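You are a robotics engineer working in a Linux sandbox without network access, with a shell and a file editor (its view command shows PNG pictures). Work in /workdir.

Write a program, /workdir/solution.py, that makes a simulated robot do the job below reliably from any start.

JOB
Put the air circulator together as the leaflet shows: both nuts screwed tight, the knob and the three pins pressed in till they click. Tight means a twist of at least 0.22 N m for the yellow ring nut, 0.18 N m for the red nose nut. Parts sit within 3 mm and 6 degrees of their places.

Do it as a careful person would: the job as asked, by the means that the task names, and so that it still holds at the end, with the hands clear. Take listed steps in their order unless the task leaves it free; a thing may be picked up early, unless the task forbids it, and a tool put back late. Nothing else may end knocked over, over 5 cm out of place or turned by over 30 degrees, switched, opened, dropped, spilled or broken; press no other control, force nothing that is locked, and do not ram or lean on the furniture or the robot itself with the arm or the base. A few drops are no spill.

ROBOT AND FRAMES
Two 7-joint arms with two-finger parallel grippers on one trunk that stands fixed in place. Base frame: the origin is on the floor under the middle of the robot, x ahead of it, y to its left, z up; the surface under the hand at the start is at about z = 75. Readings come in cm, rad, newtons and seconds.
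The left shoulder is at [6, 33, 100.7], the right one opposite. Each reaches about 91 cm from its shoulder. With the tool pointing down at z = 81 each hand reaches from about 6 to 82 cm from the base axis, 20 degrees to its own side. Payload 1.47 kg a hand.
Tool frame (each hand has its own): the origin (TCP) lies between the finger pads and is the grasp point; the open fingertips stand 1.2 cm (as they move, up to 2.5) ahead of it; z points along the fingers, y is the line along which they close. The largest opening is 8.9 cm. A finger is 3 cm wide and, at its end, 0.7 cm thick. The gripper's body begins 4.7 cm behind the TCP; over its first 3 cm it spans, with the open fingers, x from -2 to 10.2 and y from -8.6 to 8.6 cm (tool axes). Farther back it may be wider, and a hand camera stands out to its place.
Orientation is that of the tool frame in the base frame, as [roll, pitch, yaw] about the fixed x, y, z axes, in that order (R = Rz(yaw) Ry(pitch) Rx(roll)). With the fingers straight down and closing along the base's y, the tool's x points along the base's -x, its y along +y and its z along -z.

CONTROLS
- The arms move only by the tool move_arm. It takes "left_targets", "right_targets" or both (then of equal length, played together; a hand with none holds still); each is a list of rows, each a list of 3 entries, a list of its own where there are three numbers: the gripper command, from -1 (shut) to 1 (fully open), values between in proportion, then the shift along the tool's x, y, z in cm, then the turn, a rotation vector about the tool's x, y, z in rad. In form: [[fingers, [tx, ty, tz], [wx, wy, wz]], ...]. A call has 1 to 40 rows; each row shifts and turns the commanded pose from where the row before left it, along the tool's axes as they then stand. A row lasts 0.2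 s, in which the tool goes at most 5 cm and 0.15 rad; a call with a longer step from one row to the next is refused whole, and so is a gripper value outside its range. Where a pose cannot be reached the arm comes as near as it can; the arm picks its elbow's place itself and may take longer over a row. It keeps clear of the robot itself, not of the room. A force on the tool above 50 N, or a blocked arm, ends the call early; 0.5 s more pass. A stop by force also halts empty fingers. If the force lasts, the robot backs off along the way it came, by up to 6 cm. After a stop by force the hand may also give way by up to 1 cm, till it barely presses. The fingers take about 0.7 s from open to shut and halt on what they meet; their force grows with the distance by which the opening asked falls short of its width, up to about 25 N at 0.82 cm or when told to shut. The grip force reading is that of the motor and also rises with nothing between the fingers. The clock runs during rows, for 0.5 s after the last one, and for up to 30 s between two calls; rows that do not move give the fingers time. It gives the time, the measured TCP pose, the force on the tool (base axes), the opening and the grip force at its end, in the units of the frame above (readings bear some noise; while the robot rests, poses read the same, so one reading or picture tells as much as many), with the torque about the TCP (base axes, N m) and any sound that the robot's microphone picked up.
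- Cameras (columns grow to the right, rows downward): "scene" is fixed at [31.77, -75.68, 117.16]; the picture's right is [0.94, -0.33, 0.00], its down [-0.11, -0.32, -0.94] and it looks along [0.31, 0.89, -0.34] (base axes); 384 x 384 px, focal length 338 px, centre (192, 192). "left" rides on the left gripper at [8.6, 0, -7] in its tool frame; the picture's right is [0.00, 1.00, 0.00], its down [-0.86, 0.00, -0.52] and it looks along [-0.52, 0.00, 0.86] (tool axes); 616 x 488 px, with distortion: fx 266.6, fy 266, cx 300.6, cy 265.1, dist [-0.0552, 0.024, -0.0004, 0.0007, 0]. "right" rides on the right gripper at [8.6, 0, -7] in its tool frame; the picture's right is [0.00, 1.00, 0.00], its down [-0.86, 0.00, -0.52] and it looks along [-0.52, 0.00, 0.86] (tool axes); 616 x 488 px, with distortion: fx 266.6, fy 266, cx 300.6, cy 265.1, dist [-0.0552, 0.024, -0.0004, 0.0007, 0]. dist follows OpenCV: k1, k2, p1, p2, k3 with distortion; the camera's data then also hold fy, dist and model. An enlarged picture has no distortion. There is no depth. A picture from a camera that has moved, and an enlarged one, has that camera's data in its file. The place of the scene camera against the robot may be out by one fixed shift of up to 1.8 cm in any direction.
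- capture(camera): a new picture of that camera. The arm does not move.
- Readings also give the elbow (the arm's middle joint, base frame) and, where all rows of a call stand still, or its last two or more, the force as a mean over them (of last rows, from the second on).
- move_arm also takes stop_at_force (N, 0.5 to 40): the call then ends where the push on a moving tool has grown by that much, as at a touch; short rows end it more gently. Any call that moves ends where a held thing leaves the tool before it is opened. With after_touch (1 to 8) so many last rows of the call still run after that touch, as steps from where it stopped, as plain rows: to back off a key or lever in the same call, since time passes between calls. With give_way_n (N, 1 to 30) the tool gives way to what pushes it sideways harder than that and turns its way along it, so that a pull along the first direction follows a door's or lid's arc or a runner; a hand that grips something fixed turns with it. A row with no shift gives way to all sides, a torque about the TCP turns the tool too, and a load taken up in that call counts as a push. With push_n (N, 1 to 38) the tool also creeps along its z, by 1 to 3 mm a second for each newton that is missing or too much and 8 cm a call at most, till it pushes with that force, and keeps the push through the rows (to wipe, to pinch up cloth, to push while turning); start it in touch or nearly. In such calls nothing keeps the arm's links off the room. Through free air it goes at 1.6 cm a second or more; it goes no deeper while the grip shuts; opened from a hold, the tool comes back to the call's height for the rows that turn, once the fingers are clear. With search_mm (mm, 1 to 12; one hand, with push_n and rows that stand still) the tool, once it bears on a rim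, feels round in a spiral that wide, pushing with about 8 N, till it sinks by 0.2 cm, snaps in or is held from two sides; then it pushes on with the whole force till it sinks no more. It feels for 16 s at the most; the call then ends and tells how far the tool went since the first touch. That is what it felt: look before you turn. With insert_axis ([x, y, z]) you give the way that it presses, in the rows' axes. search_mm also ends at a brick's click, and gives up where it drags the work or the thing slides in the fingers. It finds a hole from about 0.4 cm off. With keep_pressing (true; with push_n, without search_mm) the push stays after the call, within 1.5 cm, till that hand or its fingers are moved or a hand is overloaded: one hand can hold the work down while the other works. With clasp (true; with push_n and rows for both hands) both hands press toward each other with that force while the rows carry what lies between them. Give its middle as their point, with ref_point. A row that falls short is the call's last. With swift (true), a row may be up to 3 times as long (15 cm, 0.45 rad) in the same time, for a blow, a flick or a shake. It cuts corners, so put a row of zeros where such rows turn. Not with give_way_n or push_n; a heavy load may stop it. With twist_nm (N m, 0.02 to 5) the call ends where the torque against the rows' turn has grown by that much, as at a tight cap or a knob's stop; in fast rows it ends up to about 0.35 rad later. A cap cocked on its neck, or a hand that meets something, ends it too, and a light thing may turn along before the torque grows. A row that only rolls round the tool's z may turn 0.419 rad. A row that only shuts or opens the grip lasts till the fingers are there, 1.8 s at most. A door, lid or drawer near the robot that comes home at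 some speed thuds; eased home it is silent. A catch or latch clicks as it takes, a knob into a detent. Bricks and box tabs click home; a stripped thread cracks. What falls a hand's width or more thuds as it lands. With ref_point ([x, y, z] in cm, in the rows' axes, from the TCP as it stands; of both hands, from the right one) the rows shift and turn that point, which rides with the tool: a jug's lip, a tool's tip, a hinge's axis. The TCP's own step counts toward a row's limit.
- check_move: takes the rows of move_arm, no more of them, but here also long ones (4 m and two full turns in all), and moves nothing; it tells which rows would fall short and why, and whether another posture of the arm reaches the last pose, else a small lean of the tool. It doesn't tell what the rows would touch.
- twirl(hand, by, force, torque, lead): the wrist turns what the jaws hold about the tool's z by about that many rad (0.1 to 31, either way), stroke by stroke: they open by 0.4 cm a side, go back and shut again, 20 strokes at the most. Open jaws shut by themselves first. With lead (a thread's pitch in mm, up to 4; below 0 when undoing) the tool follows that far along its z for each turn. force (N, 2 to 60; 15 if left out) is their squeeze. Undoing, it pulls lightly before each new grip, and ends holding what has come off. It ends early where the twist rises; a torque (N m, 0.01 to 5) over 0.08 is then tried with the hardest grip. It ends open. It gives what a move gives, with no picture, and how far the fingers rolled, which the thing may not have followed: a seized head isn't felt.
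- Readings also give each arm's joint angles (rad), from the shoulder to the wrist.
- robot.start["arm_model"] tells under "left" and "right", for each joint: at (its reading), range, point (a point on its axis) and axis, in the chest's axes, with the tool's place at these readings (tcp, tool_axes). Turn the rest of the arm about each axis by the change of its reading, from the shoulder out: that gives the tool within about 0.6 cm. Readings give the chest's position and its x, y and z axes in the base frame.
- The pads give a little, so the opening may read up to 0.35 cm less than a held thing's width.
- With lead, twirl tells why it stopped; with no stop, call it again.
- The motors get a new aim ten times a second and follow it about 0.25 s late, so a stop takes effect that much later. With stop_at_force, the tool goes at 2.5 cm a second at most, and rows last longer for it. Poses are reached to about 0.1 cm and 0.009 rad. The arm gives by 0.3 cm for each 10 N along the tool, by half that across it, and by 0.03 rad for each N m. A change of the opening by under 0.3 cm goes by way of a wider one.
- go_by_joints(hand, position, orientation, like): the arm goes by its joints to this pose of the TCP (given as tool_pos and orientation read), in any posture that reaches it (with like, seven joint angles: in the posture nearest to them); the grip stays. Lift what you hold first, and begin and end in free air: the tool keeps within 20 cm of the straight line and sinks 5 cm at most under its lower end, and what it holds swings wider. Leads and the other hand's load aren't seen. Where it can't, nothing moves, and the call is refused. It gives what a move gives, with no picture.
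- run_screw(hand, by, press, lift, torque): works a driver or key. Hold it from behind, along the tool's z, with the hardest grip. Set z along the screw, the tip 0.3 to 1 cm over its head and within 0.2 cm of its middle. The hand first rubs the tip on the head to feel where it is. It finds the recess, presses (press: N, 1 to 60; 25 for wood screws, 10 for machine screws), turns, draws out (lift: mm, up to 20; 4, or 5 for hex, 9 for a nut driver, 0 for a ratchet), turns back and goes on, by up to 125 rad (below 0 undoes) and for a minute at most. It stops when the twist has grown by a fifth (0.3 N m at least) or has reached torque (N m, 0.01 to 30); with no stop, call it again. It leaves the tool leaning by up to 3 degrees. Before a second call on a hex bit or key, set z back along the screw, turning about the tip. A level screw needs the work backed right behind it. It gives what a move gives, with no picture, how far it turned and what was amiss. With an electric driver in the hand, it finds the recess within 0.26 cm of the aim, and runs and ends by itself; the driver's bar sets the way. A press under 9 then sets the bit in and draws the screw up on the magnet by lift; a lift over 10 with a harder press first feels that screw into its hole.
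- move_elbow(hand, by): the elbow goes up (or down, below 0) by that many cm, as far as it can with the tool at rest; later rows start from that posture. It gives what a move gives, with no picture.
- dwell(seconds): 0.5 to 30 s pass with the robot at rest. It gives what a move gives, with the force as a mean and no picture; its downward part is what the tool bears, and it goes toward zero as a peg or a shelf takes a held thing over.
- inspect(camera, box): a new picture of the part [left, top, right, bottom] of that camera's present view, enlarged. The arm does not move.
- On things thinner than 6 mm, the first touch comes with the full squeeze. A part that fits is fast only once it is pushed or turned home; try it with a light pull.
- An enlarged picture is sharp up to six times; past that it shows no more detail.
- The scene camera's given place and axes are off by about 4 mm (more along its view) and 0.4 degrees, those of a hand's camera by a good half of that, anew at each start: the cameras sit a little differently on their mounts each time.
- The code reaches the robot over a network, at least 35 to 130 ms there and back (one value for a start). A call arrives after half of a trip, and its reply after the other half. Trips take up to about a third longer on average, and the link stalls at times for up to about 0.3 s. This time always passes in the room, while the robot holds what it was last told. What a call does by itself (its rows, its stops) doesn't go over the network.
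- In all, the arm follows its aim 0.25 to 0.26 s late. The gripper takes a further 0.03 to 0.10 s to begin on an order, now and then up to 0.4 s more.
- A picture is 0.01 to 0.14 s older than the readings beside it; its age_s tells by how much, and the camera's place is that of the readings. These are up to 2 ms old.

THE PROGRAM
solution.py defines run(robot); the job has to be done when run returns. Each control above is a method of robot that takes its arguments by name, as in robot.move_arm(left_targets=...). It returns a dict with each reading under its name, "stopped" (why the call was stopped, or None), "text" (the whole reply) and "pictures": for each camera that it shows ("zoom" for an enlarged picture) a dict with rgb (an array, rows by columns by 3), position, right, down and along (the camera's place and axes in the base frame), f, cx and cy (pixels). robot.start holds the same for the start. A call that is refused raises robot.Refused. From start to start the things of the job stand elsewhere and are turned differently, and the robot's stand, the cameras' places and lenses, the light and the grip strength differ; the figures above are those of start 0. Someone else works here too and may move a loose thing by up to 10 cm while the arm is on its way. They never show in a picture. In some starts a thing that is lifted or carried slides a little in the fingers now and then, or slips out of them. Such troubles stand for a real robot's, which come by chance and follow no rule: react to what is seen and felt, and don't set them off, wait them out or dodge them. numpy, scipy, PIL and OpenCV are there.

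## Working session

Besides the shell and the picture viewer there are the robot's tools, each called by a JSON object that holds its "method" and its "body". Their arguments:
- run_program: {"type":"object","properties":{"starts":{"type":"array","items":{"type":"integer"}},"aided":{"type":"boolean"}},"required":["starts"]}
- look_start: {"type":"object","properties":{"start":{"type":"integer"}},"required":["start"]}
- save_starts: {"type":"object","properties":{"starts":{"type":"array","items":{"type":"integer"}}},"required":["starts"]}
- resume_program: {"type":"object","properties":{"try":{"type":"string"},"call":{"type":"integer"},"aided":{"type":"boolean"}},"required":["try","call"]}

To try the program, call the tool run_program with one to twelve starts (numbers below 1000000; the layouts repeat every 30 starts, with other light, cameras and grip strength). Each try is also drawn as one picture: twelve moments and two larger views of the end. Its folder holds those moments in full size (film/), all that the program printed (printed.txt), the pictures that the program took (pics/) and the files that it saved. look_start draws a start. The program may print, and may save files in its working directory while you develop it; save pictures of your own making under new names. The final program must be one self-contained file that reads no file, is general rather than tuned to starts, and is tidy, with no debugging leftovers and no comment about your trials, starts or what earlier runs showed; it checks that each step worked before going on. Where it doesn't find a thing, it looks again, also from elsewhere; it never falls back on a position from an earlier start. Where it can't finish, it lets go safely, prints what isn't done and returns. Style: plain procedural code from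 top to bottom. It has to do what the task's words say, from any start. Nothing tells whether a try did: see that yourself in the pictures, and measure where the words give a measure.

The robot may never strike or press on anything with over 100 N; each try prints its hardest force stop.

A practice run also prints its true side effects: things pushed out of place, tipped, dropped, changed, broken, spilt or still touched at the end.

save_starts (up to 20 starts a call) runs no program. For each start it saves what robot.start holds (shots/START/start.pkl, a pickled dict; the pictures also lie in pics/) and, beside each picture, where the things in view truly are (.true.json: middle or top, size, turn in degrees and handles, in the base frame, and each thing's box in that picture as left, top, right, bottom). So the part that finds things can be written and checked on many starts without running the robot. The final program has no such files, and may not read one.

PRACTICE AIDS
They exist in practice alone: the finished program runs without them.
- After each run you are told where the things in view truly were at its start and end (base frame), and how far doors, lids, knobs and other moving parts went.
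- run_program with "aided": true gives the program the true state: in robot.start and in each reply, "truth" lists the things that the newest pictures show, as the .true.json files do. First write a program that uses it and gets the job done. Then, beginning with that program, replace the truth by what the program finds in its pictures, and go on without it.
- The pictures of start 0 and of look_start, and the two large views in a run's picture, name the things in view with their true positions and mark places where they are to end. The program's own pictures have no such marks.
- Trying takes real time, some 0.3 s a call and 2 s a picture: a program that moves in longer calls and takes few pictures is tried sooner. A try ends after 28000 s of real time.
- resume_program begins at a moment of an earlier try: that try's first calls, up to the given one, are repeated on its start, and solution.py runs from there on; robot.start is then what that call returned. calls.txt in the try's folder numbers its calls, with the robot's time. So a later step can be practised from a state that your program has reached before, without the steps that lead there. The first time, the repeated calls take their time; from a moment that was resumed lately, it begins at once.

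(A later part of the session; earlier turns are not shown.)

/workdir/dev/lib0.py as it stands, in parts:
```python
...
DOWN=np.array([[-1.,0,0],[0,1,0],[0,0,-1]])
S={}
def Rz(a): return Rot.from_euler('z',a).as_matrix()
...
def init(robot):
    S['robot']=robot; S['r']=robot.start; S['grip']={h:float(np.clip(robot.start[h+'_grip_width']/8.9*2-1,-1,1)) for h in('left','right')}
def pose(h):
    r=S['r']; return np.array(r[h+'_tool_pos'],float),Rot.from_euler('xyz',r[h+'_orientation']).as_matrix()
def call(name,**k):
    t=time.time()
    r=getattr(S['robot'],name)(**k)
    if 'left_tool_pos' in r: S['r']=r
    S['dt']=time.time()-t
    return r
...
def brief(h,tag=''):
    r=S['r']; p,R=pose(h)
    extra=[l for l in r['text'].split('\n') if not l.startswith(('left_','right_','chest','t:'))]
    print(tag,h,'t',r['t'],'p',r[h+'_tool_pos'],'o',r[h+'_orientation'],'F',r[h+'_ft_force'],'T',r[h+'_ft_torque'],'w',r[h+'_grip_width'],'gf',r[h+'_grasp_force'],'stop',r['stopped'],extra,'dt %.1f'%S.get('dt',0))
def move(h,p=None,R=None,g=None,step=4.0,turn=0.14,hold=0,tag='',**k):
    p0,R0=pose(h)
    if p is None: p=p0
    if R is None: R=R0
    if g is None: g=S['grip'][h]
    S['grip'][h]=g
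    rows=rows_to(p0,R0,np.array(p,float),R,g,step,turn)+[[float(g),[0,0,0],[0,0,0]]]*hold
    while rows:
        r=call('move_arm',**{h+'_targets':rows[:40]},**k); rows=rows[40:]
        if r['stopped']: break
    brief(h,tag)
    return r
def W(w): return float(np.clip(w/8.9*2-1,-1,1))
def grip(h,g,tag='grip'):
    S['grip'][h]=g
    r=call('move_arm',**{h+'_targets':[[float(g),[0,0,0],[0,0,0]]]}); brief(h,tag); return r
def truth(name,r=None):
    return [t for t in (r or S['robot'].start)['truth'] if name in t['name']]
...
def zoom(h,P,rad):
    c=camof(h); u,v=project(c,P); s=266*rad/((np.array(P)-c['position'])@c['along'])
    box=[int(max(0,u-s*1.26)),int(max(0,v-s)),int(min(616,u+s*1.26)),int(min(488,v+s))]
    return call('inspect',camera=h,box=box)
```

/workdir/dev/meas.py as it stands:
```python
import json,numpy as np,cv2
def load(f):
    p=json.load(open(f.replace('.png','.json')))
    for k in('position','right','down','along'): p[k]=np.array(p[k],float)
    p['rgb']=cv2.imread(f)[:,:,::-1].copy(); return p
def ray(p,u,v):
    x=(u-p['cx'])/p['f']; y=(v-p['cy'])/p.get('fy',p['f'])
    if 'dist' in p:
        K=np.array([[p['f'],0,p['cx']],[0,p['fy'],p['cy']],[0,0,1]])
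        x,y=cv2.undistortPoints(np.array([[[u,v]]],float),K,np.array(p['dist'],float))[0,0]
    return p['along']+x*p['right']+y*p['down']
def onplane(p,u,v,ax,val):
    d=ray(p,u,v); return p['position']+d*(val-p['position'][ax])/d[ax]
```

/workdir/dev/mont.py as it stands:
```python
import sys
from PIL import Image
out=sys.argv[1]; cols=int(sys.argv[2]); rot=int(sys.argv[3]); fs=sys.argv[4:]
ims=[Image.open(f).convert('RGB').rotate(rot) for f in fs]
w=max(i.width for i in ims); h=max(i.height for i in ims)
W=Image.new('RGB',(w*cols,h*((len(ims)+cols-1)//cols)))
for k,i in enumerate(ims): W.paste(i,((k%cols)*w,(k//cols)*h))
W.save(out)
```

View /workdir/pics/m.png

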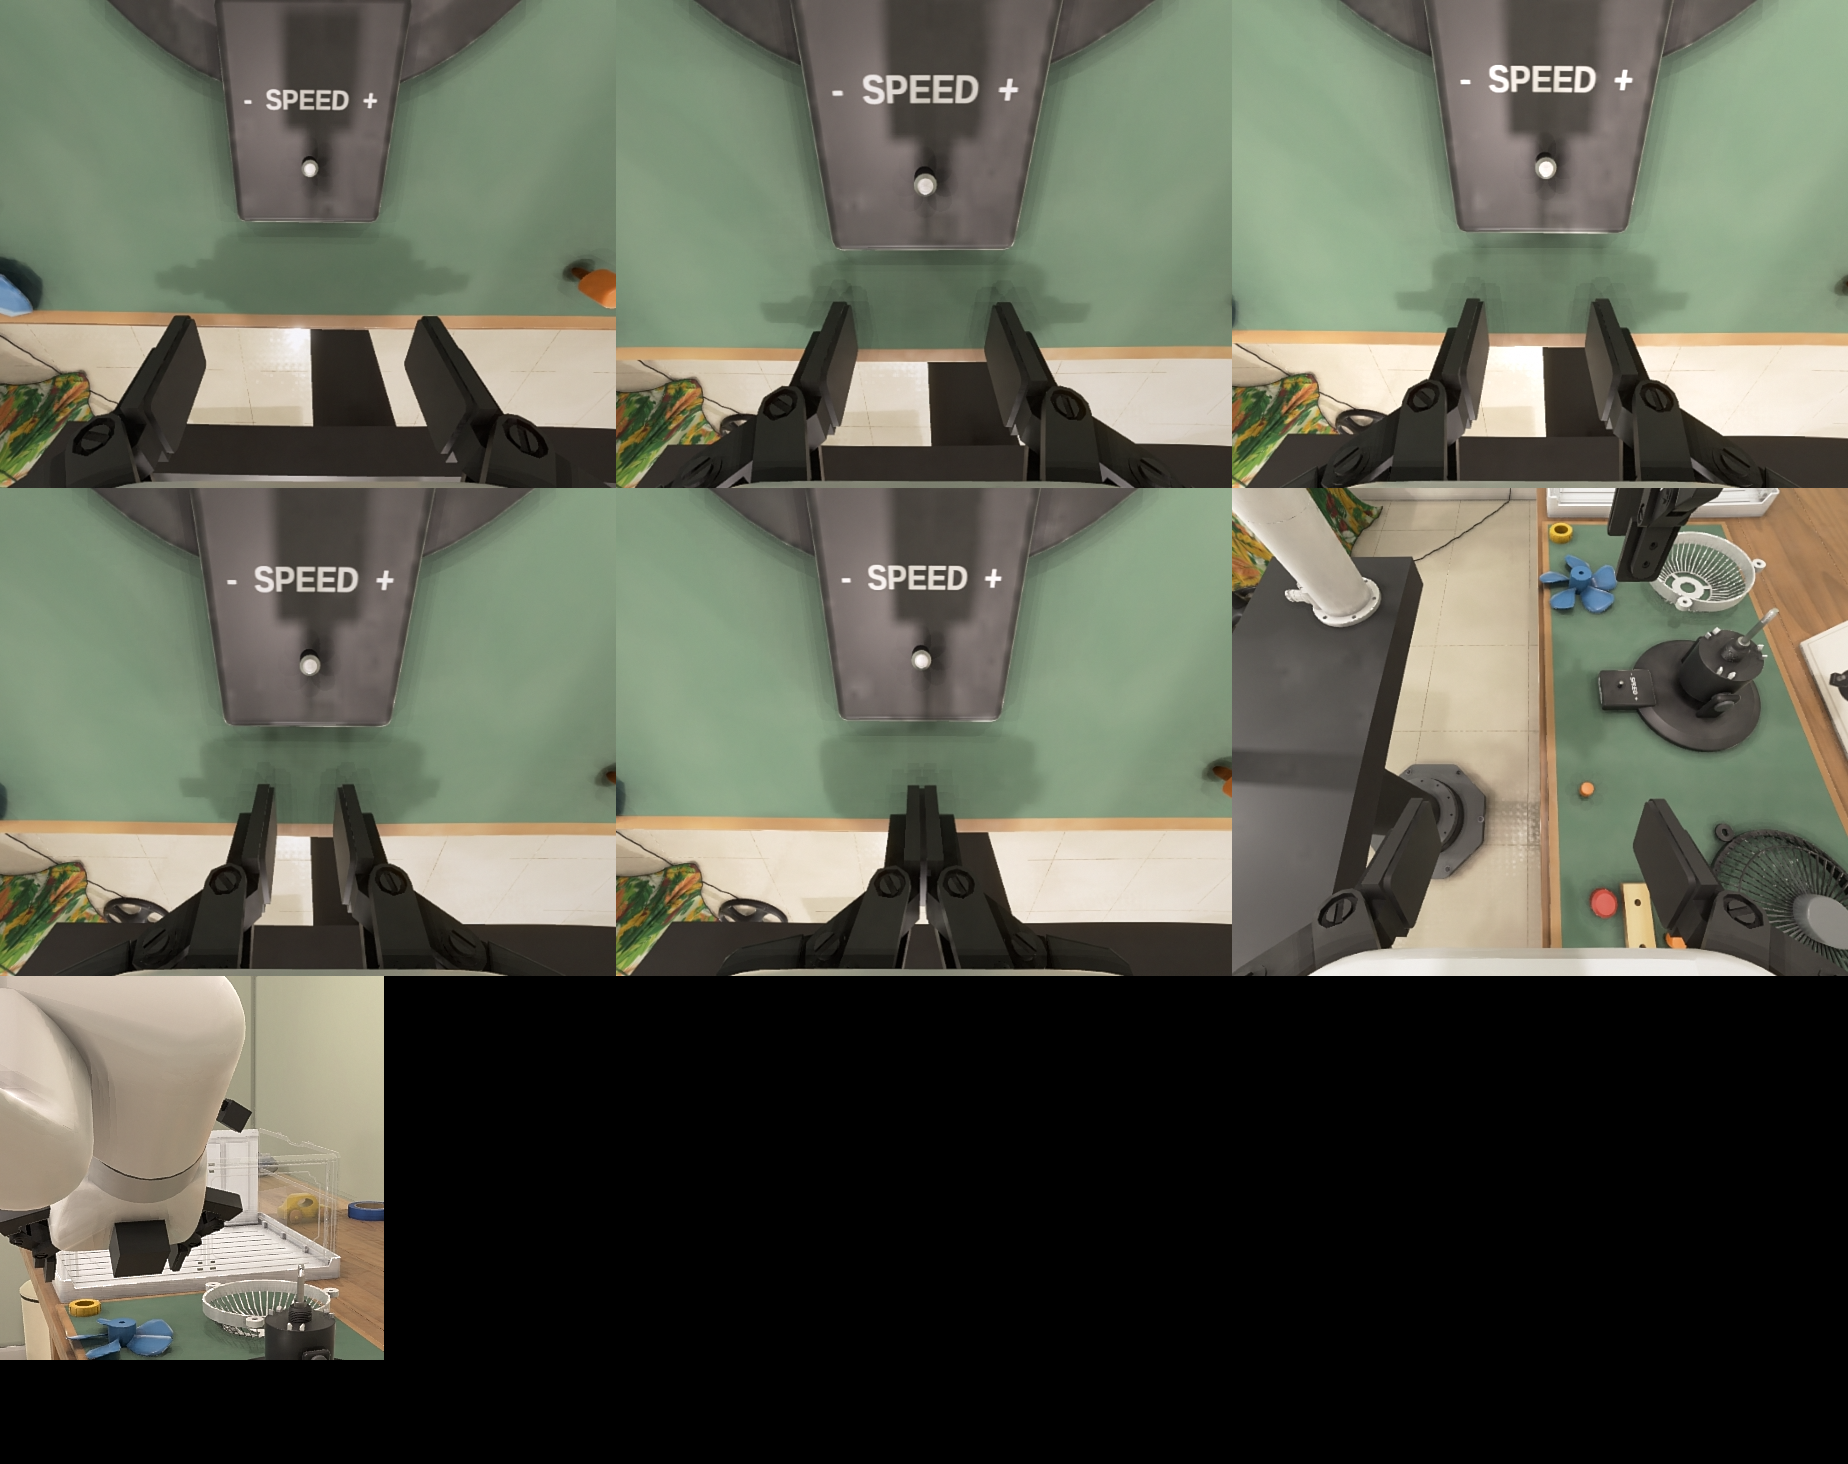

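```bash
cd /workdir; python3 - <<'EOF'
s=open('dev/lib0.py').read()
s=s.replace("""    extra=[l for l in r['text'].split('\\n') if not l.startswith(('left_','right_','chest','t:'))]""","""    extra=[l[:260] for l in r['text'].split('\\n') if not l.startswith(('left_','right_','chest','t:','left joints','right joints','stopped in row'))]""")
s=s.replace("""'stop',r['stopped'],extra,'dt %.1f'%S.get('dt',0))""","""(r['stopped'] or '')[:75],extra or '')""")
s=s.replace("""    p0,R0=pose(h)
    if p is None""","""    p0,R0=S['cmd'][h] if S['cmd'].get(h) else pose(h)
    if p is None""")
s=s.replace("""    brief(h,tag)
    return r
def W""","""    bad=r['stopped'] or 'reach' in r['text'] or 'push_n' in k or 'give_way_n' in k
    S['cmd'][h]=None if bad else (np.array(p,float),R)
    if tag or bad: brief(h,tag)
    return r
def W""")
s=s.replace("S['robot']=robot;","S['robot']=robot; S['cmd']={};")
s+='''
FLIP=Rz(np.pi)@DOWN
def tip(w): return 1.23+5.5*np.sqrt(1-((w/2-0.9)/5.5)**2)-4.204
def tell(*names):
    r=call('capture',camera='scene')
    for n in names:
        for t in truth(n,r): print('   TRUE',t['name'],t['centre'],t.get('yaw'),t.get('tilt'),t.get('foot_top_z'))
    return r
def fine(h,p,R,tag='fine'):
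    p=np.array(p,float)
    move(h,p,R,hold=2)
    for i in range(2):
        q,Q=pose(h)
        if np.linalg.norm(q-p)<0.08: break
        S['cmd'][h]=None
        move(h,p,R,hold=1)
    brief(h,tag)
def press(h,n,rows=5,tag='press',**k):
    r=call('move_arm',**{h+'_targets':[[S['grip'][h],[0,0,0],[0,0,0]]]*rows},push_n=n,**k); S['cmd'][h]=None; brief(h,tag); return r
def twirl(h,tag='twirl',**k):
    r=call('twirl',hand=h,**k); S['cmd'][h]=None; brief(h,tag); print('   dt',S['dt']); S['grip'][h]=W(r[h+'_grip_width']); return r
'''
open('dev/lib0.py','w').write(s)
EOF
cat > dev/t1.py <<'EOF'
def run(robot):
    init(robot)
    h='right'
    move('left',[40,30,105],Rz(np.pi/2)@DOWN)
    move(h,[50,-10,95],Rz(-np.pi/2)@DOWN)
    move(h,[52,11,86],FLIP,hold=2,g=W(5))
    rng=np.random.default_rng(0)
    for i in range(8):
        move(h,np.array([52,11,86])+rng.uniform(-.3,.3,3),FLIP,tag='jit')
        zoom(h,[55,11,78.7],1.5)
    move(h,[58.2,-13.4,86],FLIP)
    fine(h,[58.2,-13.4,75.9+2.52+0.3],FLIP)
    grip(h,-1)
    move(h,[58.2,-13.4,86],FLIP,tag='lift')
    move(h,[55,11,86],FLIP)
    fine(h,[55,11,82],FLIP)
    zoom(h,[55,11,79.5],2.5)
    tell('knob','base')
    move(h,[55,11,79],FLIP,step=0.3,stop_at_force=4,tag='touch')
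    tell('knob')
    press(h,10); press(h,20); press(h,30)
    tell('knob','base')
EOF
cat dev/lib0.py dev/t1.py > solution.py
```

```text
(no output)
```

{"method": "run_program", "body": {"starts": [0], "aided": true}}

```text
start 0: the program ran to its end; ended at 37 s after 36 calls; force stops 0; side effects: table fan is still touched; speed knob is still touched; picture: runs/006_start0/film.png
truly, at the start (base frame, cm): air circulator base middle [64.6, 11.0, 83.6], turned -90.0 degrees; white rear guard middle [72.3, 34.2, 78.2], turned -88.0 degrees; blue impeller middle [50.9, 34.2, 77.4], turned -71.0 degrees; black front guard middle [72.5, -19.0, 78.6], turned -90.0 degrees; grey speed knob middle [58.2, -13.4, 76.8], turned -72.0 degrees; yellow ring nut middle [47.8, 49.5, 76.6], turned -73.0 degrees; red nose nut middle [50.1, -18.0, 76.9], turned -70.0 degrees; orange push pin middle [48.8, -4.8, 77.2], turned 164.0 degrees; orange push pin middle [59.2, -30.7, 77.2], turned -127.0 degrees; orange push pin middle [57.5, -21.7, 77.2], turned -142.0 degrees; green work board middle [64.0, 11.0, 76.0], turned -90.0 degrees
truly, at the end (base frame, cm): air circulator base middle [64.6, 11.0, 83.6], turned -90.0 degrees; white rear guard middle [72.3, 34.2, 78.2], turned -88.0 degrees; blue impeller middle [50.9, 34.2, 77.4], turned -71.0 degrees; black front guard middle [72.5, -19.0, 78.6], turned -90.0 degrees; grey speed knob middle [54.8, 11.0, 78.8], turned -72.0 degrees; yellow ring nut middle [47.8, 49.5, 76.6], turned -73.0 degrees; red nose nut middle [50.1, -18.0, 76.9], turned -70.0 degrees; orange push pin middle [48.8, -4.8, 77.2], turned 164.0 degrees; orange push pin middle [59.2, -30.7, 77.2], turned -127.0 degrees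; orange push pin middle [57.5, -21.7, 77.2], turned -142.0 degrees; green work board middle [64.0, 11.0, 76.0], turned -90.0 degrees; base tier left door middle [58.6, 58.7, 87.1], turned to 0.0 degrees (shut 0.0, open 150.0); air circulator leaflet middle [97.8, 0.3, 88.3], turned -92.0 degrees
truly, parts that move: base tier left door turns from 0 (shut) to 150 (open) degrees: 0 at the start, 0 to 0 on the way, 0 at the end
t right t 10.3 p [52.15, 10.91, 85.74] o [-3.141, 0.0, 0.002] F [1.8, -0.2, 0.2] T [-0.01, -0.03, 0.0] w 5.01 gf 0.1  
jit right t 11.3 p [51.72, 11.19, 86.15] o [-3.141, -0.002, 0.002] F [0.3, 0.6, 0.2] T [0.01, 0.01, -0.01] w 5.01 gf 0.1  
jit right t 12.3 p [52.16, 11.14, 85.93] o [3.14, 0.0, 0.002] F [0.2, -0.3, -0.3] T [-0.02, -0.01, -0.01] w 5.01 gf 0.0  
jit right t 13.2 p [52.27, 11.17, 85.53] o [3.14, 0.0, 0.002] F [0.3, 0.2, 0.1] T [0.01, 0.0, -0.03] w 5.01 gf 0.0  
jit right t 14.2 p [52.25, 10.65, 86.01] o [-3.141, 0.0, 0.002] F [0.6, -0.7, -0.2] T [-0.03, 0.01, 0.04] w 5.01 gf 0.0  
jit right t 15.2 p [51.83, 11.32, 86.03] o [3.14, -0.002, 0.002] F [-0.1, 0.1, 0.2] T [0.01, -0.01, -0.01] w 5.01 gf 0.1  
jit right t 16.2 p [51.91, 11.07, 85.6] o [3.14, 0.0, 0.002] F [0.4, 0.6, 0.1] T [-0.01, -0.02, 0.0] w 5.01 gf 0.0  
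jit right t 17.2 p [51.75, 11.12, 86.07] o [3.14, -0.002, 0.002] F [-0.1, 0.8, -0.5] T [-0.04, -0.04, -0.02] w 5.01 gf 0.2  
fine right t 21.9 p [58.24, -13.4, 78.68] o [3.14, 0.0, 0.002] F [0.6, 0.3, -0.1] T [0.0, 0.03, 0.02] w 5.01 gf 0.2  
grip right t 23.1 p [58.23, -13.4, 78.68] o [3.14, 0.0, 0.002] F [-0.6, -0.1, 1.0] T [-0.01, 0.02, -0.01] w 2.66 gf 25.1  
lift right t 24.1 p [58.28, -13.23, 85.87] o [3.14, 0.0, 0.002] F [-0.7, -0.4, -0.4] T [0.03, 0.0, -0.02] w 2.66 gf 24.9  
fine right t 30.2 p [54.93, 10.98, 82.02] o [-3.14, 0.0, -0.001] F [-0.4, -0.1, -0.2] T [-0.03, 0.01, -0.03] w 2.66 gf 25.4  
   TRUE grey speed knob [54.9, 11.0, 80.2] -72.0 3 [79.2, 81.1]
   TRUE air circulator base [64.6, 11.0, 83.6] -90.0 0 [75.9, 91.4]
   TRUE base tier left door [58.6, 58.7, 87.1] None None None
touch right t 31.9 p [55.02, 10.99, 81.55] o [-3.14, 0.0, -0.001] F [-0.1, -0.2, 0.5] T [-0.01, 0.0, 0.01] w 2.66 gf 25.2 stopped in row 4 (right hand): the force on the tool changed by as much as  
   TRUE grey speed knob [55.0, 11.0, 79.7] -72.0 3 [78.7, 80.6]
press right t 33.7 p [55.08, 11.02, 81.37] o [-3.142, 0.002, 0.0] F [-3.2, 0.3, 8.7] T [-0.07, 0.1, 0.0] w 2.66 gf 24.8  
press right t 35.4 p [55.01, 11.01, 80.41] o [-3.142, 0.0, -0.002] F [-10.0, -5.5, 17.0] T [-0.04, 0.05, -0.05] w 2.66 gf 24.4  ['heard: snap']
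press right t 37.0 p [55.01, 11.01, 80.4] o [-3.142, 0.0, 0.0] F [-16.8, -8.9, 30.4] T [-0.22, 0.27, -0.05] w 2.66 gf 25.1  
   TRUE grey speed knob [54.8, 11.0, 78.8] -72.0 1 [77.9, 79.7]
   TRUE air circulator base [64.6, 11.0, 83.6] -90.0 0 [75.9, 91.4]
   TRUE base tier left door [58.6, 58.7, 87.1] None None None
```

```bash
cd /workdir; python3 - <<'EOF'
import sys,glob; sys.path.insert(0,'dev')
from meas import *
np.set_printoptions(precision=3,suppress=True)
fs=sorted(glob.glob('runs/006_start0/pics/*zoom.png'))
for f in fs[:8]:
    p=load(f); g=p['rgb'].mean(2); m=(g>0.85*g.max()).astype(np.uint8)
    n,l,st,c=cv2.connectedComponentsWithStats(m); k=1+np.argmax(st[1:,4])
    print(p['position'],p['along'],p['f'],st[k,4],onplane(p,*c[k],2,78.7))
EOF
python3 dev/mont.py pics/m.png 3 0 $(ls runs/006_start0/pics/*zoom.png | tail -3)
```

```text
[60.67 10.91 92.58] [-0.519 -0.001 -0.855] 2434.5 2575 [54.611 10.723 78.7  ]
[60.27 11.14 93.1 ] [-0.518 -0.001 -0.855] 2430.3 5510 [54.671 10.742 78.7  ]
[60.67 11.13 92.86] [-0.518 -0.001 -0.855] 2434.5 2521 [54.605 10.761 78.7  ]
[60.83 11.16 92.51] [-0.518 -0.001 -0.855] 2389.9 4970 [54.653 10.754 78.7  ]
[60.79 10.67 92.98] [-0.518 -0.    -0.855] 2434.5 5310 [54.656 10.759 78.7  ]
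[60.37 11.3  92.97] [-0.518 -0.001 -0.855] 2434.5 4836 [54.644 10.752 78.7  ]
[60.44 11.08 92.54] [-0.519 -0.001 -0.855] 2386.0 6126 [54.674 10.771 78.7  ]
[60.29 11.11 93.03] [-0.518 -0.001 -0.855] 2430.3 6267 [54.66  10.747 78.7  ]
```

View /workdir/pics/m.png

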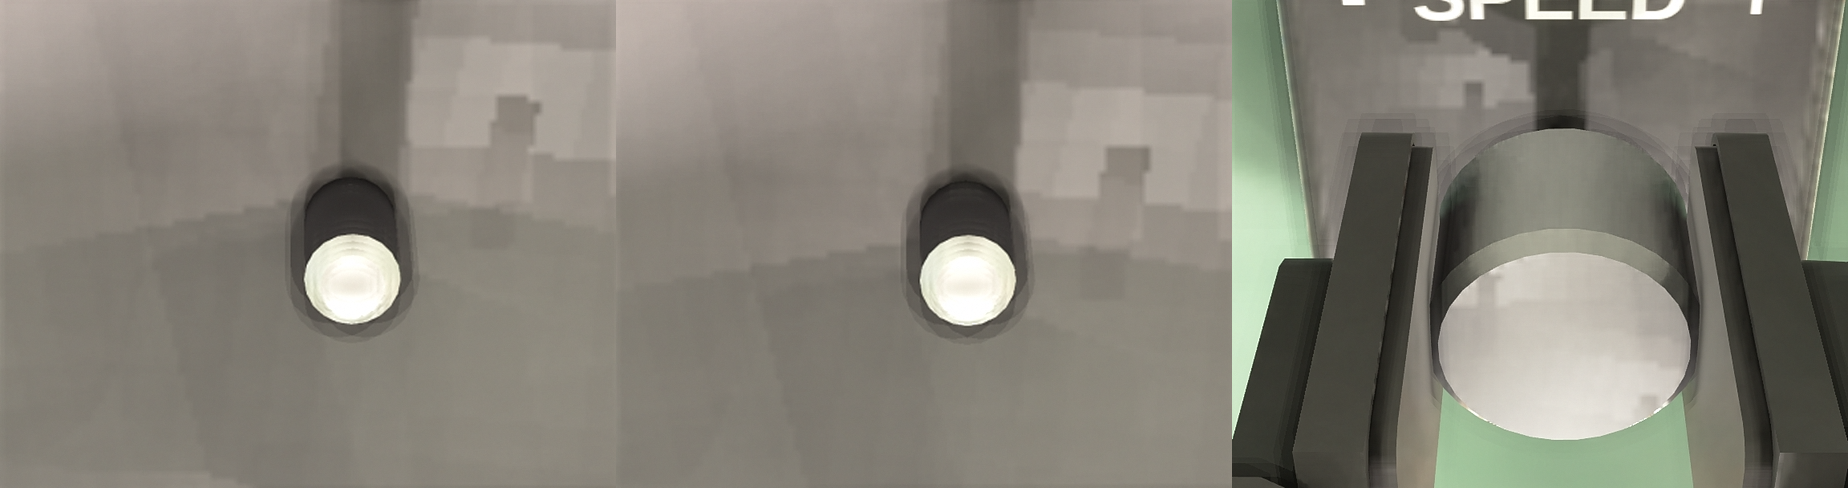

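```bash
cd /workdir; tail -3 runs/006_start0/calls.txt | cut -c1-200; cat > dev/t1.py <<'EOF'
def run(robot):
    init(robot)
    h='right'
    grip(h,W(5))
    move(h,[55,11,90],FLIP)
    move(h,[42,-25,100],FLIP)
    tell('knob')
    h='left'
    a=np.radians(2)
    c=np.array([72.3,34.2])-1.25*np.array([np.cos(a),np.sin(a)])
    g=c-8.6*np.array([np.cos(a),np.sin(a)])
    R=Rz(np.pi/2+a)@DOWN
    move(h,[*g,90],R,g=W(2.5))
    fine(h,[*g,80.5+2.5-1.3],R)
    call('capture',camera=h)
    grip(h,-1)
    tell('rear')
    move(h,[*g,90],R,tag='lift')
    tell('rear')
    move(h,[*g,99.5],R)
    R=Rz(np.pi/2)@DOWN
    fine(h,[67-8.6,11,99],R)
    call('capture',camera=h)
    tell('rear')
    fine(h,[67-8.6,11,93.5],R)
    call('capture',camera=h)
    tell('rear')
    move(h,[67-8.6,11,89],R,step=0.4,stop_at_force=4,tag='touch')
    call('capture',camera=h)
    tell('rear','base')
    grip(h,W(2.5))
    move(h,[67-8.6,11,98],R)
    call('capture',camera=h)
    tell('rear','base')
    move(h,[47.8,49.5,95],FLIP,g=W(6.2))
    fine(h,[47.8,49.5,75.9+2.35+0.2],FLIP)
    grip(h,-1)
    move(h,[47.8,49.5,96],FLIP)
    fine(h,[67,11,95],FLIP)
    tell('ring')
    fine(h,[67,11,90],FLIP)
    call('capture',camera=h)
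    move(h,[67,11,86],FLIP,step=0.3,stop_at_force=4,tag='touch')
    tell('ring')
EOF
cat dev/lib0.py dev/t1.py > solution.py
```

```text
34 35.4 s move_arm
35 37.0 s move_arm
36 37.1 s capture
```

{"method": "resume_program", "body": {"try": "006_start0", "call": 36, "aided": true}}

```text
start 0: the program ran to its end; ended at 85 s after 44 calls; force stops 0; side effects: guard ring is still touched; picture: runs/007_start0/film.png
truly, at the start (base frame, cm): air circulator base middle [64.6, 11.0, 83.6], turned -90.0 degrees; white rear guard middle [72.3, 34.2, 78.2], turned -88.0 degrees; blue impeller middle [50.9, 34.2, 77.4], turned -71.0 degrees; black front guard middle [72.5, -19.0, 78.6], turned -90.0 degrees; grey speed knob middle [58.2, -13.4, 76.8], turned -72.0 degrees; yellow ring nut middle [47.8, 49.5, 76.6], turned -73.0 degrees; red nose nut middle [50.1, -18.0, 76.9], turned -70.0 degrees; orange push pin middle [48.8, -4.8, 77.2], turned 164.0 degrees; orange push pin middle [59.2, -30.7, 77.2], turned -127.0 degrees; orange push pin middle [57.5, -21.7, 77.2], turned -142.0 degrees; green work board middle [64.0, 11.0, 76.0], turned -90.0 degrees
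truly, at the end (base frame, cm): air circulator base middle [64.6, 11.0, 83.6], turned -90.0 degrees; white rear guard middle [68.1, 11.0, 87.2], turned -90.0 degrees; blue impeller middle [50.9, 34.2, 77.4], turned -71.0 degrees; black front guard middle [72.5, -19.0, 78.6], turned -90.0 degrees; grey speed knob middle [54.8, 11.0, 78.8], turned -71.0 degrees; yellow ring nut middle [67.0, 11.0, 86.6], turned -68.0 degrees; red nose nut middle [50.1, -18.0, 76.9], turned -70.0 degrees; orange push pin middle [48.8, -4.8, 77.2], turned 164.0 degrees; orange push pin middle [59.2, -30.7, 77.2], turned -127.0 degrees; orange push pin middle [57.5, -21.7, 77.2], turned -142.0 degrees; green work board middle [64.0, 11.0, 76.0], turned -90.0 degrees; air circulator leaflet middle [97.8, 0.3, 88.3], turned -92.0 degrees
truly, parts that move: base tier left door turns from 0 (shut) to 150 (open) degrees: 0 at the start, 0 to 0 on the way, 0 at the end; base tier door frame turns from 0 (shut) to 90 (open) degrees: 90 at the start, 90 to 90 on the way, 90 at the end; base tier right door turns from 0 (shut) to 150 (open) degrees: 0 at the start, 0 to 0 on the way, 0 at the end; base tier left side panel turns from 0 (shut) to 90 (open) degrees: 90 at the start, 90 to 90 on the way, 90 at the end
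grip right t 38.5 p [55.07, 10.98, 80.41] o [-3.141, 0.0, -0.003] F [0.2, 0.0, -0.8] T [0.0, 0.02, 0.02] w 5.05 gf 0.0  ['heard: pop']
   TRUE grey speed knob [54.9, 11.0, 78.8] -71.0 0 [77.9, 79.6]
fine left t 49.3 p [62.52, 33.85, 81.78] o [-3.14, -0.001, -1.532] F [-0.7, -0.2, -0.7] T [0.02, 0.04, 0.01] w 2.49 gf 0.1  
grip left t 50.5 p [62.54, 33.86, 81.79] o [3.135, 0.002, -1.533] F [0.0, 0.0, 0.0] T [-0.01, -0.01, 0.05] w 0.48 gf 23.3  
   TRUE white rear guard [72.4, 34.2, 78.2] -89.0 0 [75.9, 80.5]
lift left t 51.9 p [62.34, 34.0, 90.28] o [3.131, 0.001, -1.533] F [0.2, 0.5, -0.2] T [-0.01, 0.05, -0.02] w 0.48 gf 23.4  
   TRUE white rear guard [72.2, 34.3, 86.6] -89.0 1 [84.2, 89.0]
fine left t 57.6 p [58.48, 10.94, 99.01] o [-3.138, -0.002, -1.569] F [0.7, -0.4, -0.4] T [-0.01, 0.04, 0.03] w 0.48 gf 23.4  
   TRUE white rear guard [68.3, 10.9, 95.4] -91.0 0 [93.0, 97.8]
fine left t 60.3 p [58.44, 11.03, 93.46] o [-3.14, -0.002, -1.578] F [-0.5, -0.1, 0.4] T [0.0, 0.03, 0.0] w 0.48 gf 23.6  
   TRUE white rear guard [68.3, 10.9, 89.8] -91.0 1 [87.3, 92.2]
touch left t 62.4 p [58.39, 11.16, 92.18] o [-3.14, -0.002, -1.578] F [-0.3, -1.1, -0.7] T [0.0, 0.05, 0.01] w 0.48 gf 23.2 stopped in row 6 (left hand): the force on the tool changed by as much as w 
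   TRUE white rear guard [68.2, 11.0, 88.6] -91.0 0 [86.3, 91.0]
   TRUE air circulator base [64.6, 11.0, 83.6] -90.0 0 [75.9, 91.4]
grip left t 63.8 p [58.4, 11.14, 92.19] o [-3.14, -0.002, -1.578] F [0.4, -0.7, 0.6] T [0.02, -0.02, 0.0] w 2.48 gf 0.1  
   TRUE white rear guard [68.1, 11.0, 87.2] -89.0 0 [84.9, 89.5]
   TRUE air circulator base [64.6, 11.0, 83.6] -90.0 0 [75.9, 91.4]
fine left t 71.2 p [47.77, 49.47, 78.47] o [-3.14, -0.005, 0.002] F [0.7, -0.1, 0.8] T [0.02, -0.02, 0.01] w 6.21 gf 0.0  
grip left t 72.7 p [47.75, 49.47, 78.46] o [-3.14, -0.005, 0.002] F [0.2, -0.3, -0.2] T [0.02, -0.01, 0.0] w 4.38 gf 25.3  
fine left t 79.7 p [67.05, 11.03, 94.91] o [-3.141, 0.005, 0.002] F [0.7, -0.9, -0.7] T [-0.01, 0.0, -0.04] w 4.22 gf 22.6  
   TRUE yellow ring nut [67.1, 11.0, 93.0] -67.0 1 [92.3, 93.8]
fine left t 82.3 p [66.99, 10.99, 90.0] o [3.14, -0.003, -0.007] F [0.1, -0.1, -0.5] T [-0.04, 0.0, 0.01] w 4.22 gf 22.5  
touch left t 84.5 p [66.94, 10.95, 88.5] o [3.139, -0.01, -0.009] F [5.3, -1.2, -1.6] T [0.0, -0.08, 0.0] w 4.22 gf 22.3 stopped in row 7 (left hand): the force on the tool changed by as much as w 
   TRUE yellow ring nut [67.0, 11.0, 86.6] -68.0 0 [85.9, 87.3]
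```

```bash
cd /workdir; ls runs/007_start0/pics/*left.png; tail -1 runs/007_start0/calls.txt; python3 dev/mont.py pics/m.png 3 0 $(ls runs/007_start0/pics/*left.png | tail -6)
```

```text
runs/007_start0/pics/054_left.png
runs/007_start0/pics/064_left.png
runs/007_start0/pics/068_left.png
runs/007_start0/pics/071_left.png
runs/007_start0/pics/075_left.png
runs/007_start0/pics/090_left.png
80 84.7 s capture
```

View /workdir/pics/m.png

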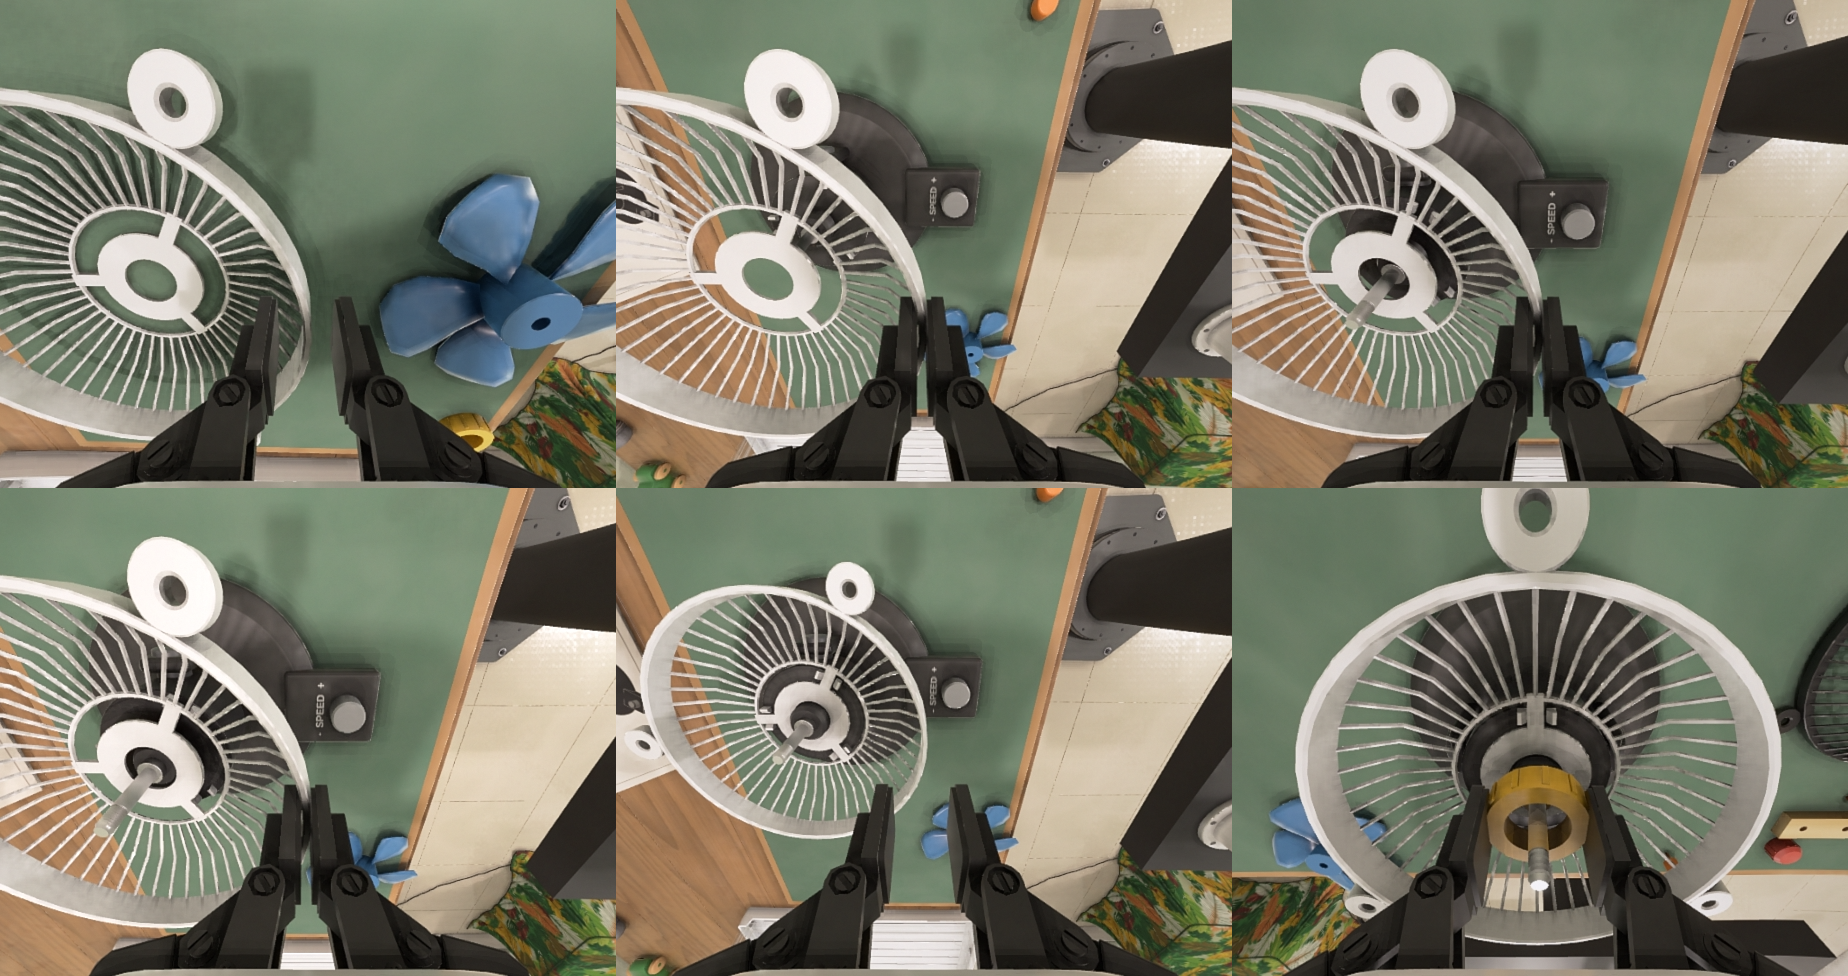

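```bash
cd /workdir; cat > dev/t1.py <<'EOF'
def run(robot):
    init(robot)
    h='left'; S['grip'][h]=-1
    press(h,5)
    tell('ring')
    twirl(h,by=6.28,force=15,lead=2,torque=0.3)
    tell('ring','base')
    twirl(h,by=31,force=15,lead=2,torque=0.3)
    tell('ring','base','rear')
    call('capture',camera=h)
EOF
cat dev/lib0.py dev/t1.py > solution.py
```

```text
(no output)
```

{"method": "resume_program", "body": {"try": "007_start0", "call": 80, "aided": true}}

```text
start 0: the program ran to its end; ended at 168 s after 7 calls; force stops 0; side effects: none; picture: runs/008_start0/film.png
truly, at the start (base frame, cm): air circulator base middle [64.6, 11.0, 83.6], turned -90.0 degrees; white rear guard middle [72.3, 34.2, 78.2], turned -88.0 degrees; blue impeller middle [50.9, 34.2, 77.4], turned -71.0 degrees; black front guard middle [72.5, -19.0, 78.6], turned -90.0 degrees; grey speed knob middle [58.2, -13.4, 76.8], turned -72.0 degrees; yellow ring nut middle [47.8, 49.5, 76.6], turned -73.0 degrees; red nose nut middle [50.1, -18.0, 76.9], turned -70.0 degrees; orange push pin middle [48.8, -4.8, 77.2], turned 164.0 degrees; orange push pin middle [59.2, -30.7, 77.2], turned -127.0 degrees; orange push pin middle [57.5, -21.7, 77.2], turned -142.0 degrees; green work board middle [64.0, 11.0, 76.0], turned -90.0 degrees
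truly, at the end (base frame, cm): air circulator base middle [64.6, 11.0, 83.6], turned -90.0 degrees; white rear guard middle [68.0, 11.0, 87.2], turned -89.0 degrees; blue impeller middle [50.9, 34.2, 77.4], turned -71.0 degrees; black front guard middle [72.5, -19.0, 78.6], turned -90.0 degrees; grey speed knob middle [54.9, 11.0, 78.8], turned -71.0 degrees; yellow ring nut middle [67.0, 11.0, 86.2], turned 103.0 degrees; red nose nut middle [50.1, -18.0, 76.9], turned -70.0 degrees; orange push pin middle [48.8, -4.8, 77.2], turned 164.0 degrees; orange push pin middle [59.2, -30.7, 77.2], turned -127.0 degrees; orange push pin middle [57.5, -21.7, 77.2], turned -142.0 degrees; green work board middle [64.0, 11.0, 76.0], turned -90.0 degrees; air circulator leaflet middle [97.8, 0.3, 88.3], turned -92.0 degrees
truly, parts that move: base tier left door turns from 0 (shut) to 150 (open) degrees: 0 at the start, 0 to 0 on the way, 0 at the end; base tier front snap bead slides from 0 (shut) to 4 (open) mm: 0 at the start, 0 to 0 on the way, 0 at the end; base tier door frame turns from 0 (shut) to 90 (open) degrees: 90 at the start, 90 to 90 on the way, 90 at the end; base tier right door turns from 0 (shut) to 150 (open) degrees: 0 at the start, 0 to 0 on the way, 0 at the end; base tier left side panel turns from 0 (shut) to 90 (open) degrees: 90 at the start, 90 to 90 on the way, 90 at the end
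press left t 86.6 p [66.97, 10.98, 88.48] o [3.138, -0.009, -0.002] F [0.2, 1.4, 4.7] T [-0.09, 0.0, 0.0] w 4.24 gf 22.2  
   TRUE yellow ring nut [67.0, 11.0, 86.6] -67.0 0 [85.9, 87.3]
twirl left t 105.9 p [66.99, 10.94, 88.36] o [-3.138, 0.002, -3.138] F [0.4, 0.4, 0.0] T [0.03, 0.03, -0.02] w 6.36 gf 0.0  ['fingers rolled: 6.283', 'strokes: 3']
   dt 46.47946739196777
   TRUE yellow ring nut [67.0, 11.0, 86.5] -67.0 0 [85.8, 87.2]
   TRUE air circulator base [64.6, 11.0, 83.6] -90.0 0 [75.9, 91.4]
twirl left t 167.2 p [67.07, 10.96, 88.18] o [3.138, -0.014, 2.974] F [-0.2, 0.4, -0.2] T [-0.02, 0.0, 0.0] w 6.36 gf 0.2  ['fingers rolled: 15.882', 'strokes: 6']
   dt 131.6134111881256
   TRUE yellow ring nut [67.0, 11.0, 86.2] 103.0 0 [85.5, 86.9]
   TRUE air circulator base [64.6, 11.0, 83.6] -90.0 0 [75.9, 91.4]
   TRUE white rear guard [68.0, 11.0, 87.2] -89.0 0 [84.9, 89.5]
```

```bash
cd /workdir; tail -1 runs/008_start0/calls.txt; cat > dev/t1.py <<'EOF'
def run(robot):
    init(robot)
    h='left'
    for i in range(2):
        r=twirl(h,by=31,force=15,lead=1.25,torque=0.3)
        tell('ring','base','rear')
        if len(r['text'].split('\n'))>22 or r['stopped']: print(r['text'][-600:])
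        if r['fingers rolled']<12: break
    call('capture',camera=h)
EOF
cat dev/lib0.py dev/t1.py > solution.py
```

```text
87 167.5 s capture
```

{"method": "resume_program", "body": {"try": "008_start0", "call": 87, "aided": true}}

```text
start 0: the program ran to its end; ended at 256 s after 5 calls; force stops 0; side effects: none; picture: runs/009_start0/film.png
truly, at the start (base frame, cm): air circulator base middle [64.6, 11.0, 83.6], turned -90.0 degrees; white rear guard middle [72.3, 34.2, 78.2], turned -88.0 degrees; blue impeller middle [50.9, 34.2, 77.4], turned -71.0 degrees; black front guard middle [72.5, -19.0, 78.6], turned -90.0 degrees; grey speed knob middle [58.2, -13.4, 76.8], turned -72.0 degrees; yellow ring nut middle [47.8, 49.5, 76.6], turned -73.0 degrees; red nose nut middle [50.1, -18.0, 76.9], turned -70.0 degrees; orange push pin middle [48.8, -4.8, 77.2], turned 164.0 degrees; orange push pin middle [59.2, -30.7, 77.2], turned -127.0 degrees; orange push pin middle [57.5, -21.7, 77.2], turned -142.0 degrees; green work board middle [64.0, 11.0, 76.0], turned -90.0 degrees
truly, at the end (base frame, cm): air circulator base middle [64.6, 11.0, 83.6], turned -90.0 degrees; white rear guard middle [68.0, 11.0, 87.2], turned -89.0 degrees; blue impeller middle [50.9, 34.2, 77.4], turned -71.0 degrees; black front guard middle [72.5, -19.0, 78.6], turned -90.0 degrees; grey speed knob middle [54.9, 11.0, 78.8], turned -71.0 degrees; yellow ring nut middle [67.0, 11.0, 85.9], turned -80.0 degrees; red nose nut middle [50.1, -18.0, 76.9], turned -70.0 degrees; orange push pin middle [48.8, -4.8, 77.2], turned 164.0 degrees; orange push pin middle [59.2, -30.7, 77.2], turned -127.0 degrees; orange push pin middle [57.5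, -21.7, 77.2], turned -142.0 degrees; green work board middle [64.0, 11.0, 76.0], turned -90.0 degrees; air circulator leaflet middle [97.8, 0.3, 88.3], turned -92.0 degrees
twirl left t 243.4 p [67.02, 10.91, 87.88] o [3.135, 0.003, -1.756] F [0.7, -0.8, 0.1] T [0.01, 0.0, -0.03] w 6.4 gf 0.0 the twist at the wrist rose to the torque asked for ['fingers rolled: 14.87', 'strokes: 7', 'stopped: the twist at the wrist rose to the torque asked for']
   dt 197.28148794174194
   TRUE yellow ring nut [67.0, 11.0, 85.9] -78.0 0 [85.2, 86.6]
   TRUE air circulator base [64.6, 11.0, 83.6] -90.0 0 [75.9, 91.4]
   TRUE white rear guard [68.0, 11.0, 87.2] -89.0 0 [84.9, 89.5]
7, 1.278, -0.223, 1.175, -1.292]
left_elbow: [28.8, 28.14, 119.34]
right_tool_pos: [42.29, -25.06, 98.19]
right_orientation: [3.136, 0.0, 0.002]
right_ft_force: [0.4, 0.4, 0.0]
right_mean force: [0.2, -0.09, -0.09]
right_ft_torque: [0.03, 0.03, -0.02]
right_grip_width: 5.04
right_grasp_force: 0.0
right_joint angles: [1.367, -0.648, -0.949, 2.307, -0.539, 1.295, 0.688]
right_elbow: [6.96, -48.53, 125.88]
chest position: [-0.0, 0.01, 100.7]
chest axes: [[1.0, 0.0, 0.0], [0.0, 1.0, 0.0], [0.0, 0.0, 1.0]]
fingers rolled: 14.87
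strokes: 7
stopped: the twist at the wrist rose to the torque asked for
twirl left t 255.2 p [67.01, 10.92, 87.83] o [3.136, 0.005, -1.78] F [0.1, 0.4, 0.2] T [-0.01, 0.01, 0.04] w 6.4 gf 0.0 the twist at the wrist rose to the torque asked for ['fingers rolled: 0.017', 'strokes: 2', 'stopped: the twist at the wrist rose to the torque asked for']
   dt 30.471735954284668
   TRUE yellow ring nut [67.0, 11.0, 85.9] -80.0 0 [85.2, 86.6]
   TRUE air circulator base [64.6, 11.0, 83.6] -90.0 0 [75.9, 91.4]
   TRUE white rear guard [68.0, 11.0, 87.2] -89.0 0 [84.9, 89.5]
 1.283, -0.227, 1.169, -1.312]
left_elbow: [28.8, 28.14, 119.34]
right_tool_pos: [42.29, -25.06, 98.19]
right_orientation: [3.136, 0.0, 0.002]
right_ft_force: [0.9, 0.7, 0.2]
right_mean force: [0.12, -0.13, -0.08]
right_ft_torque: [-0.01, -0.01, 0.01]
right_grip_width: 5.04
right_grasp_force: 0.0
right_joint angles: [1.367, -0.648, -0.949, 2.307, -0.539, 1.295, 0.688]
right_elbow: [6.96, -48.53, 125.88]
chest position: [-0.0, 0.01, 100.7]
chest axes: [[1.0, 0.0, 0.0], [0.0, 1.0, 0.0], [0.0, 0.0, 1.0]]
fingers rolled: 0.017
strokes: 2
stopped: the twist at the wrist rose to the torque asked for
```

```bash
cd /workdir; cat > dev/t1.py <<'EOF'
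def run(robot):
    init(robot)
    print(time.time())
    for i in range(3):
        call('dwell',seconds=10); print(S['dt'],time.time())
    r=call('capture',camera='left'); print(S['dt'])
    r=call('capture',camera='scene'); print(S['dt'])
    r=call('inspect',camera='left',box=[100,100,300,300]); print(S['dt'], r['pictures']['zoom']['rgb'].shape)
    t=time.time(); a=np.random.rand(600,600); 
    for i in range(20): a=a@a/600
    print(time.time()-t, os.cpu_count())
EOF
cat dev/lib0.py dev/t1.py > solution.py
```

```text
(no output)
```

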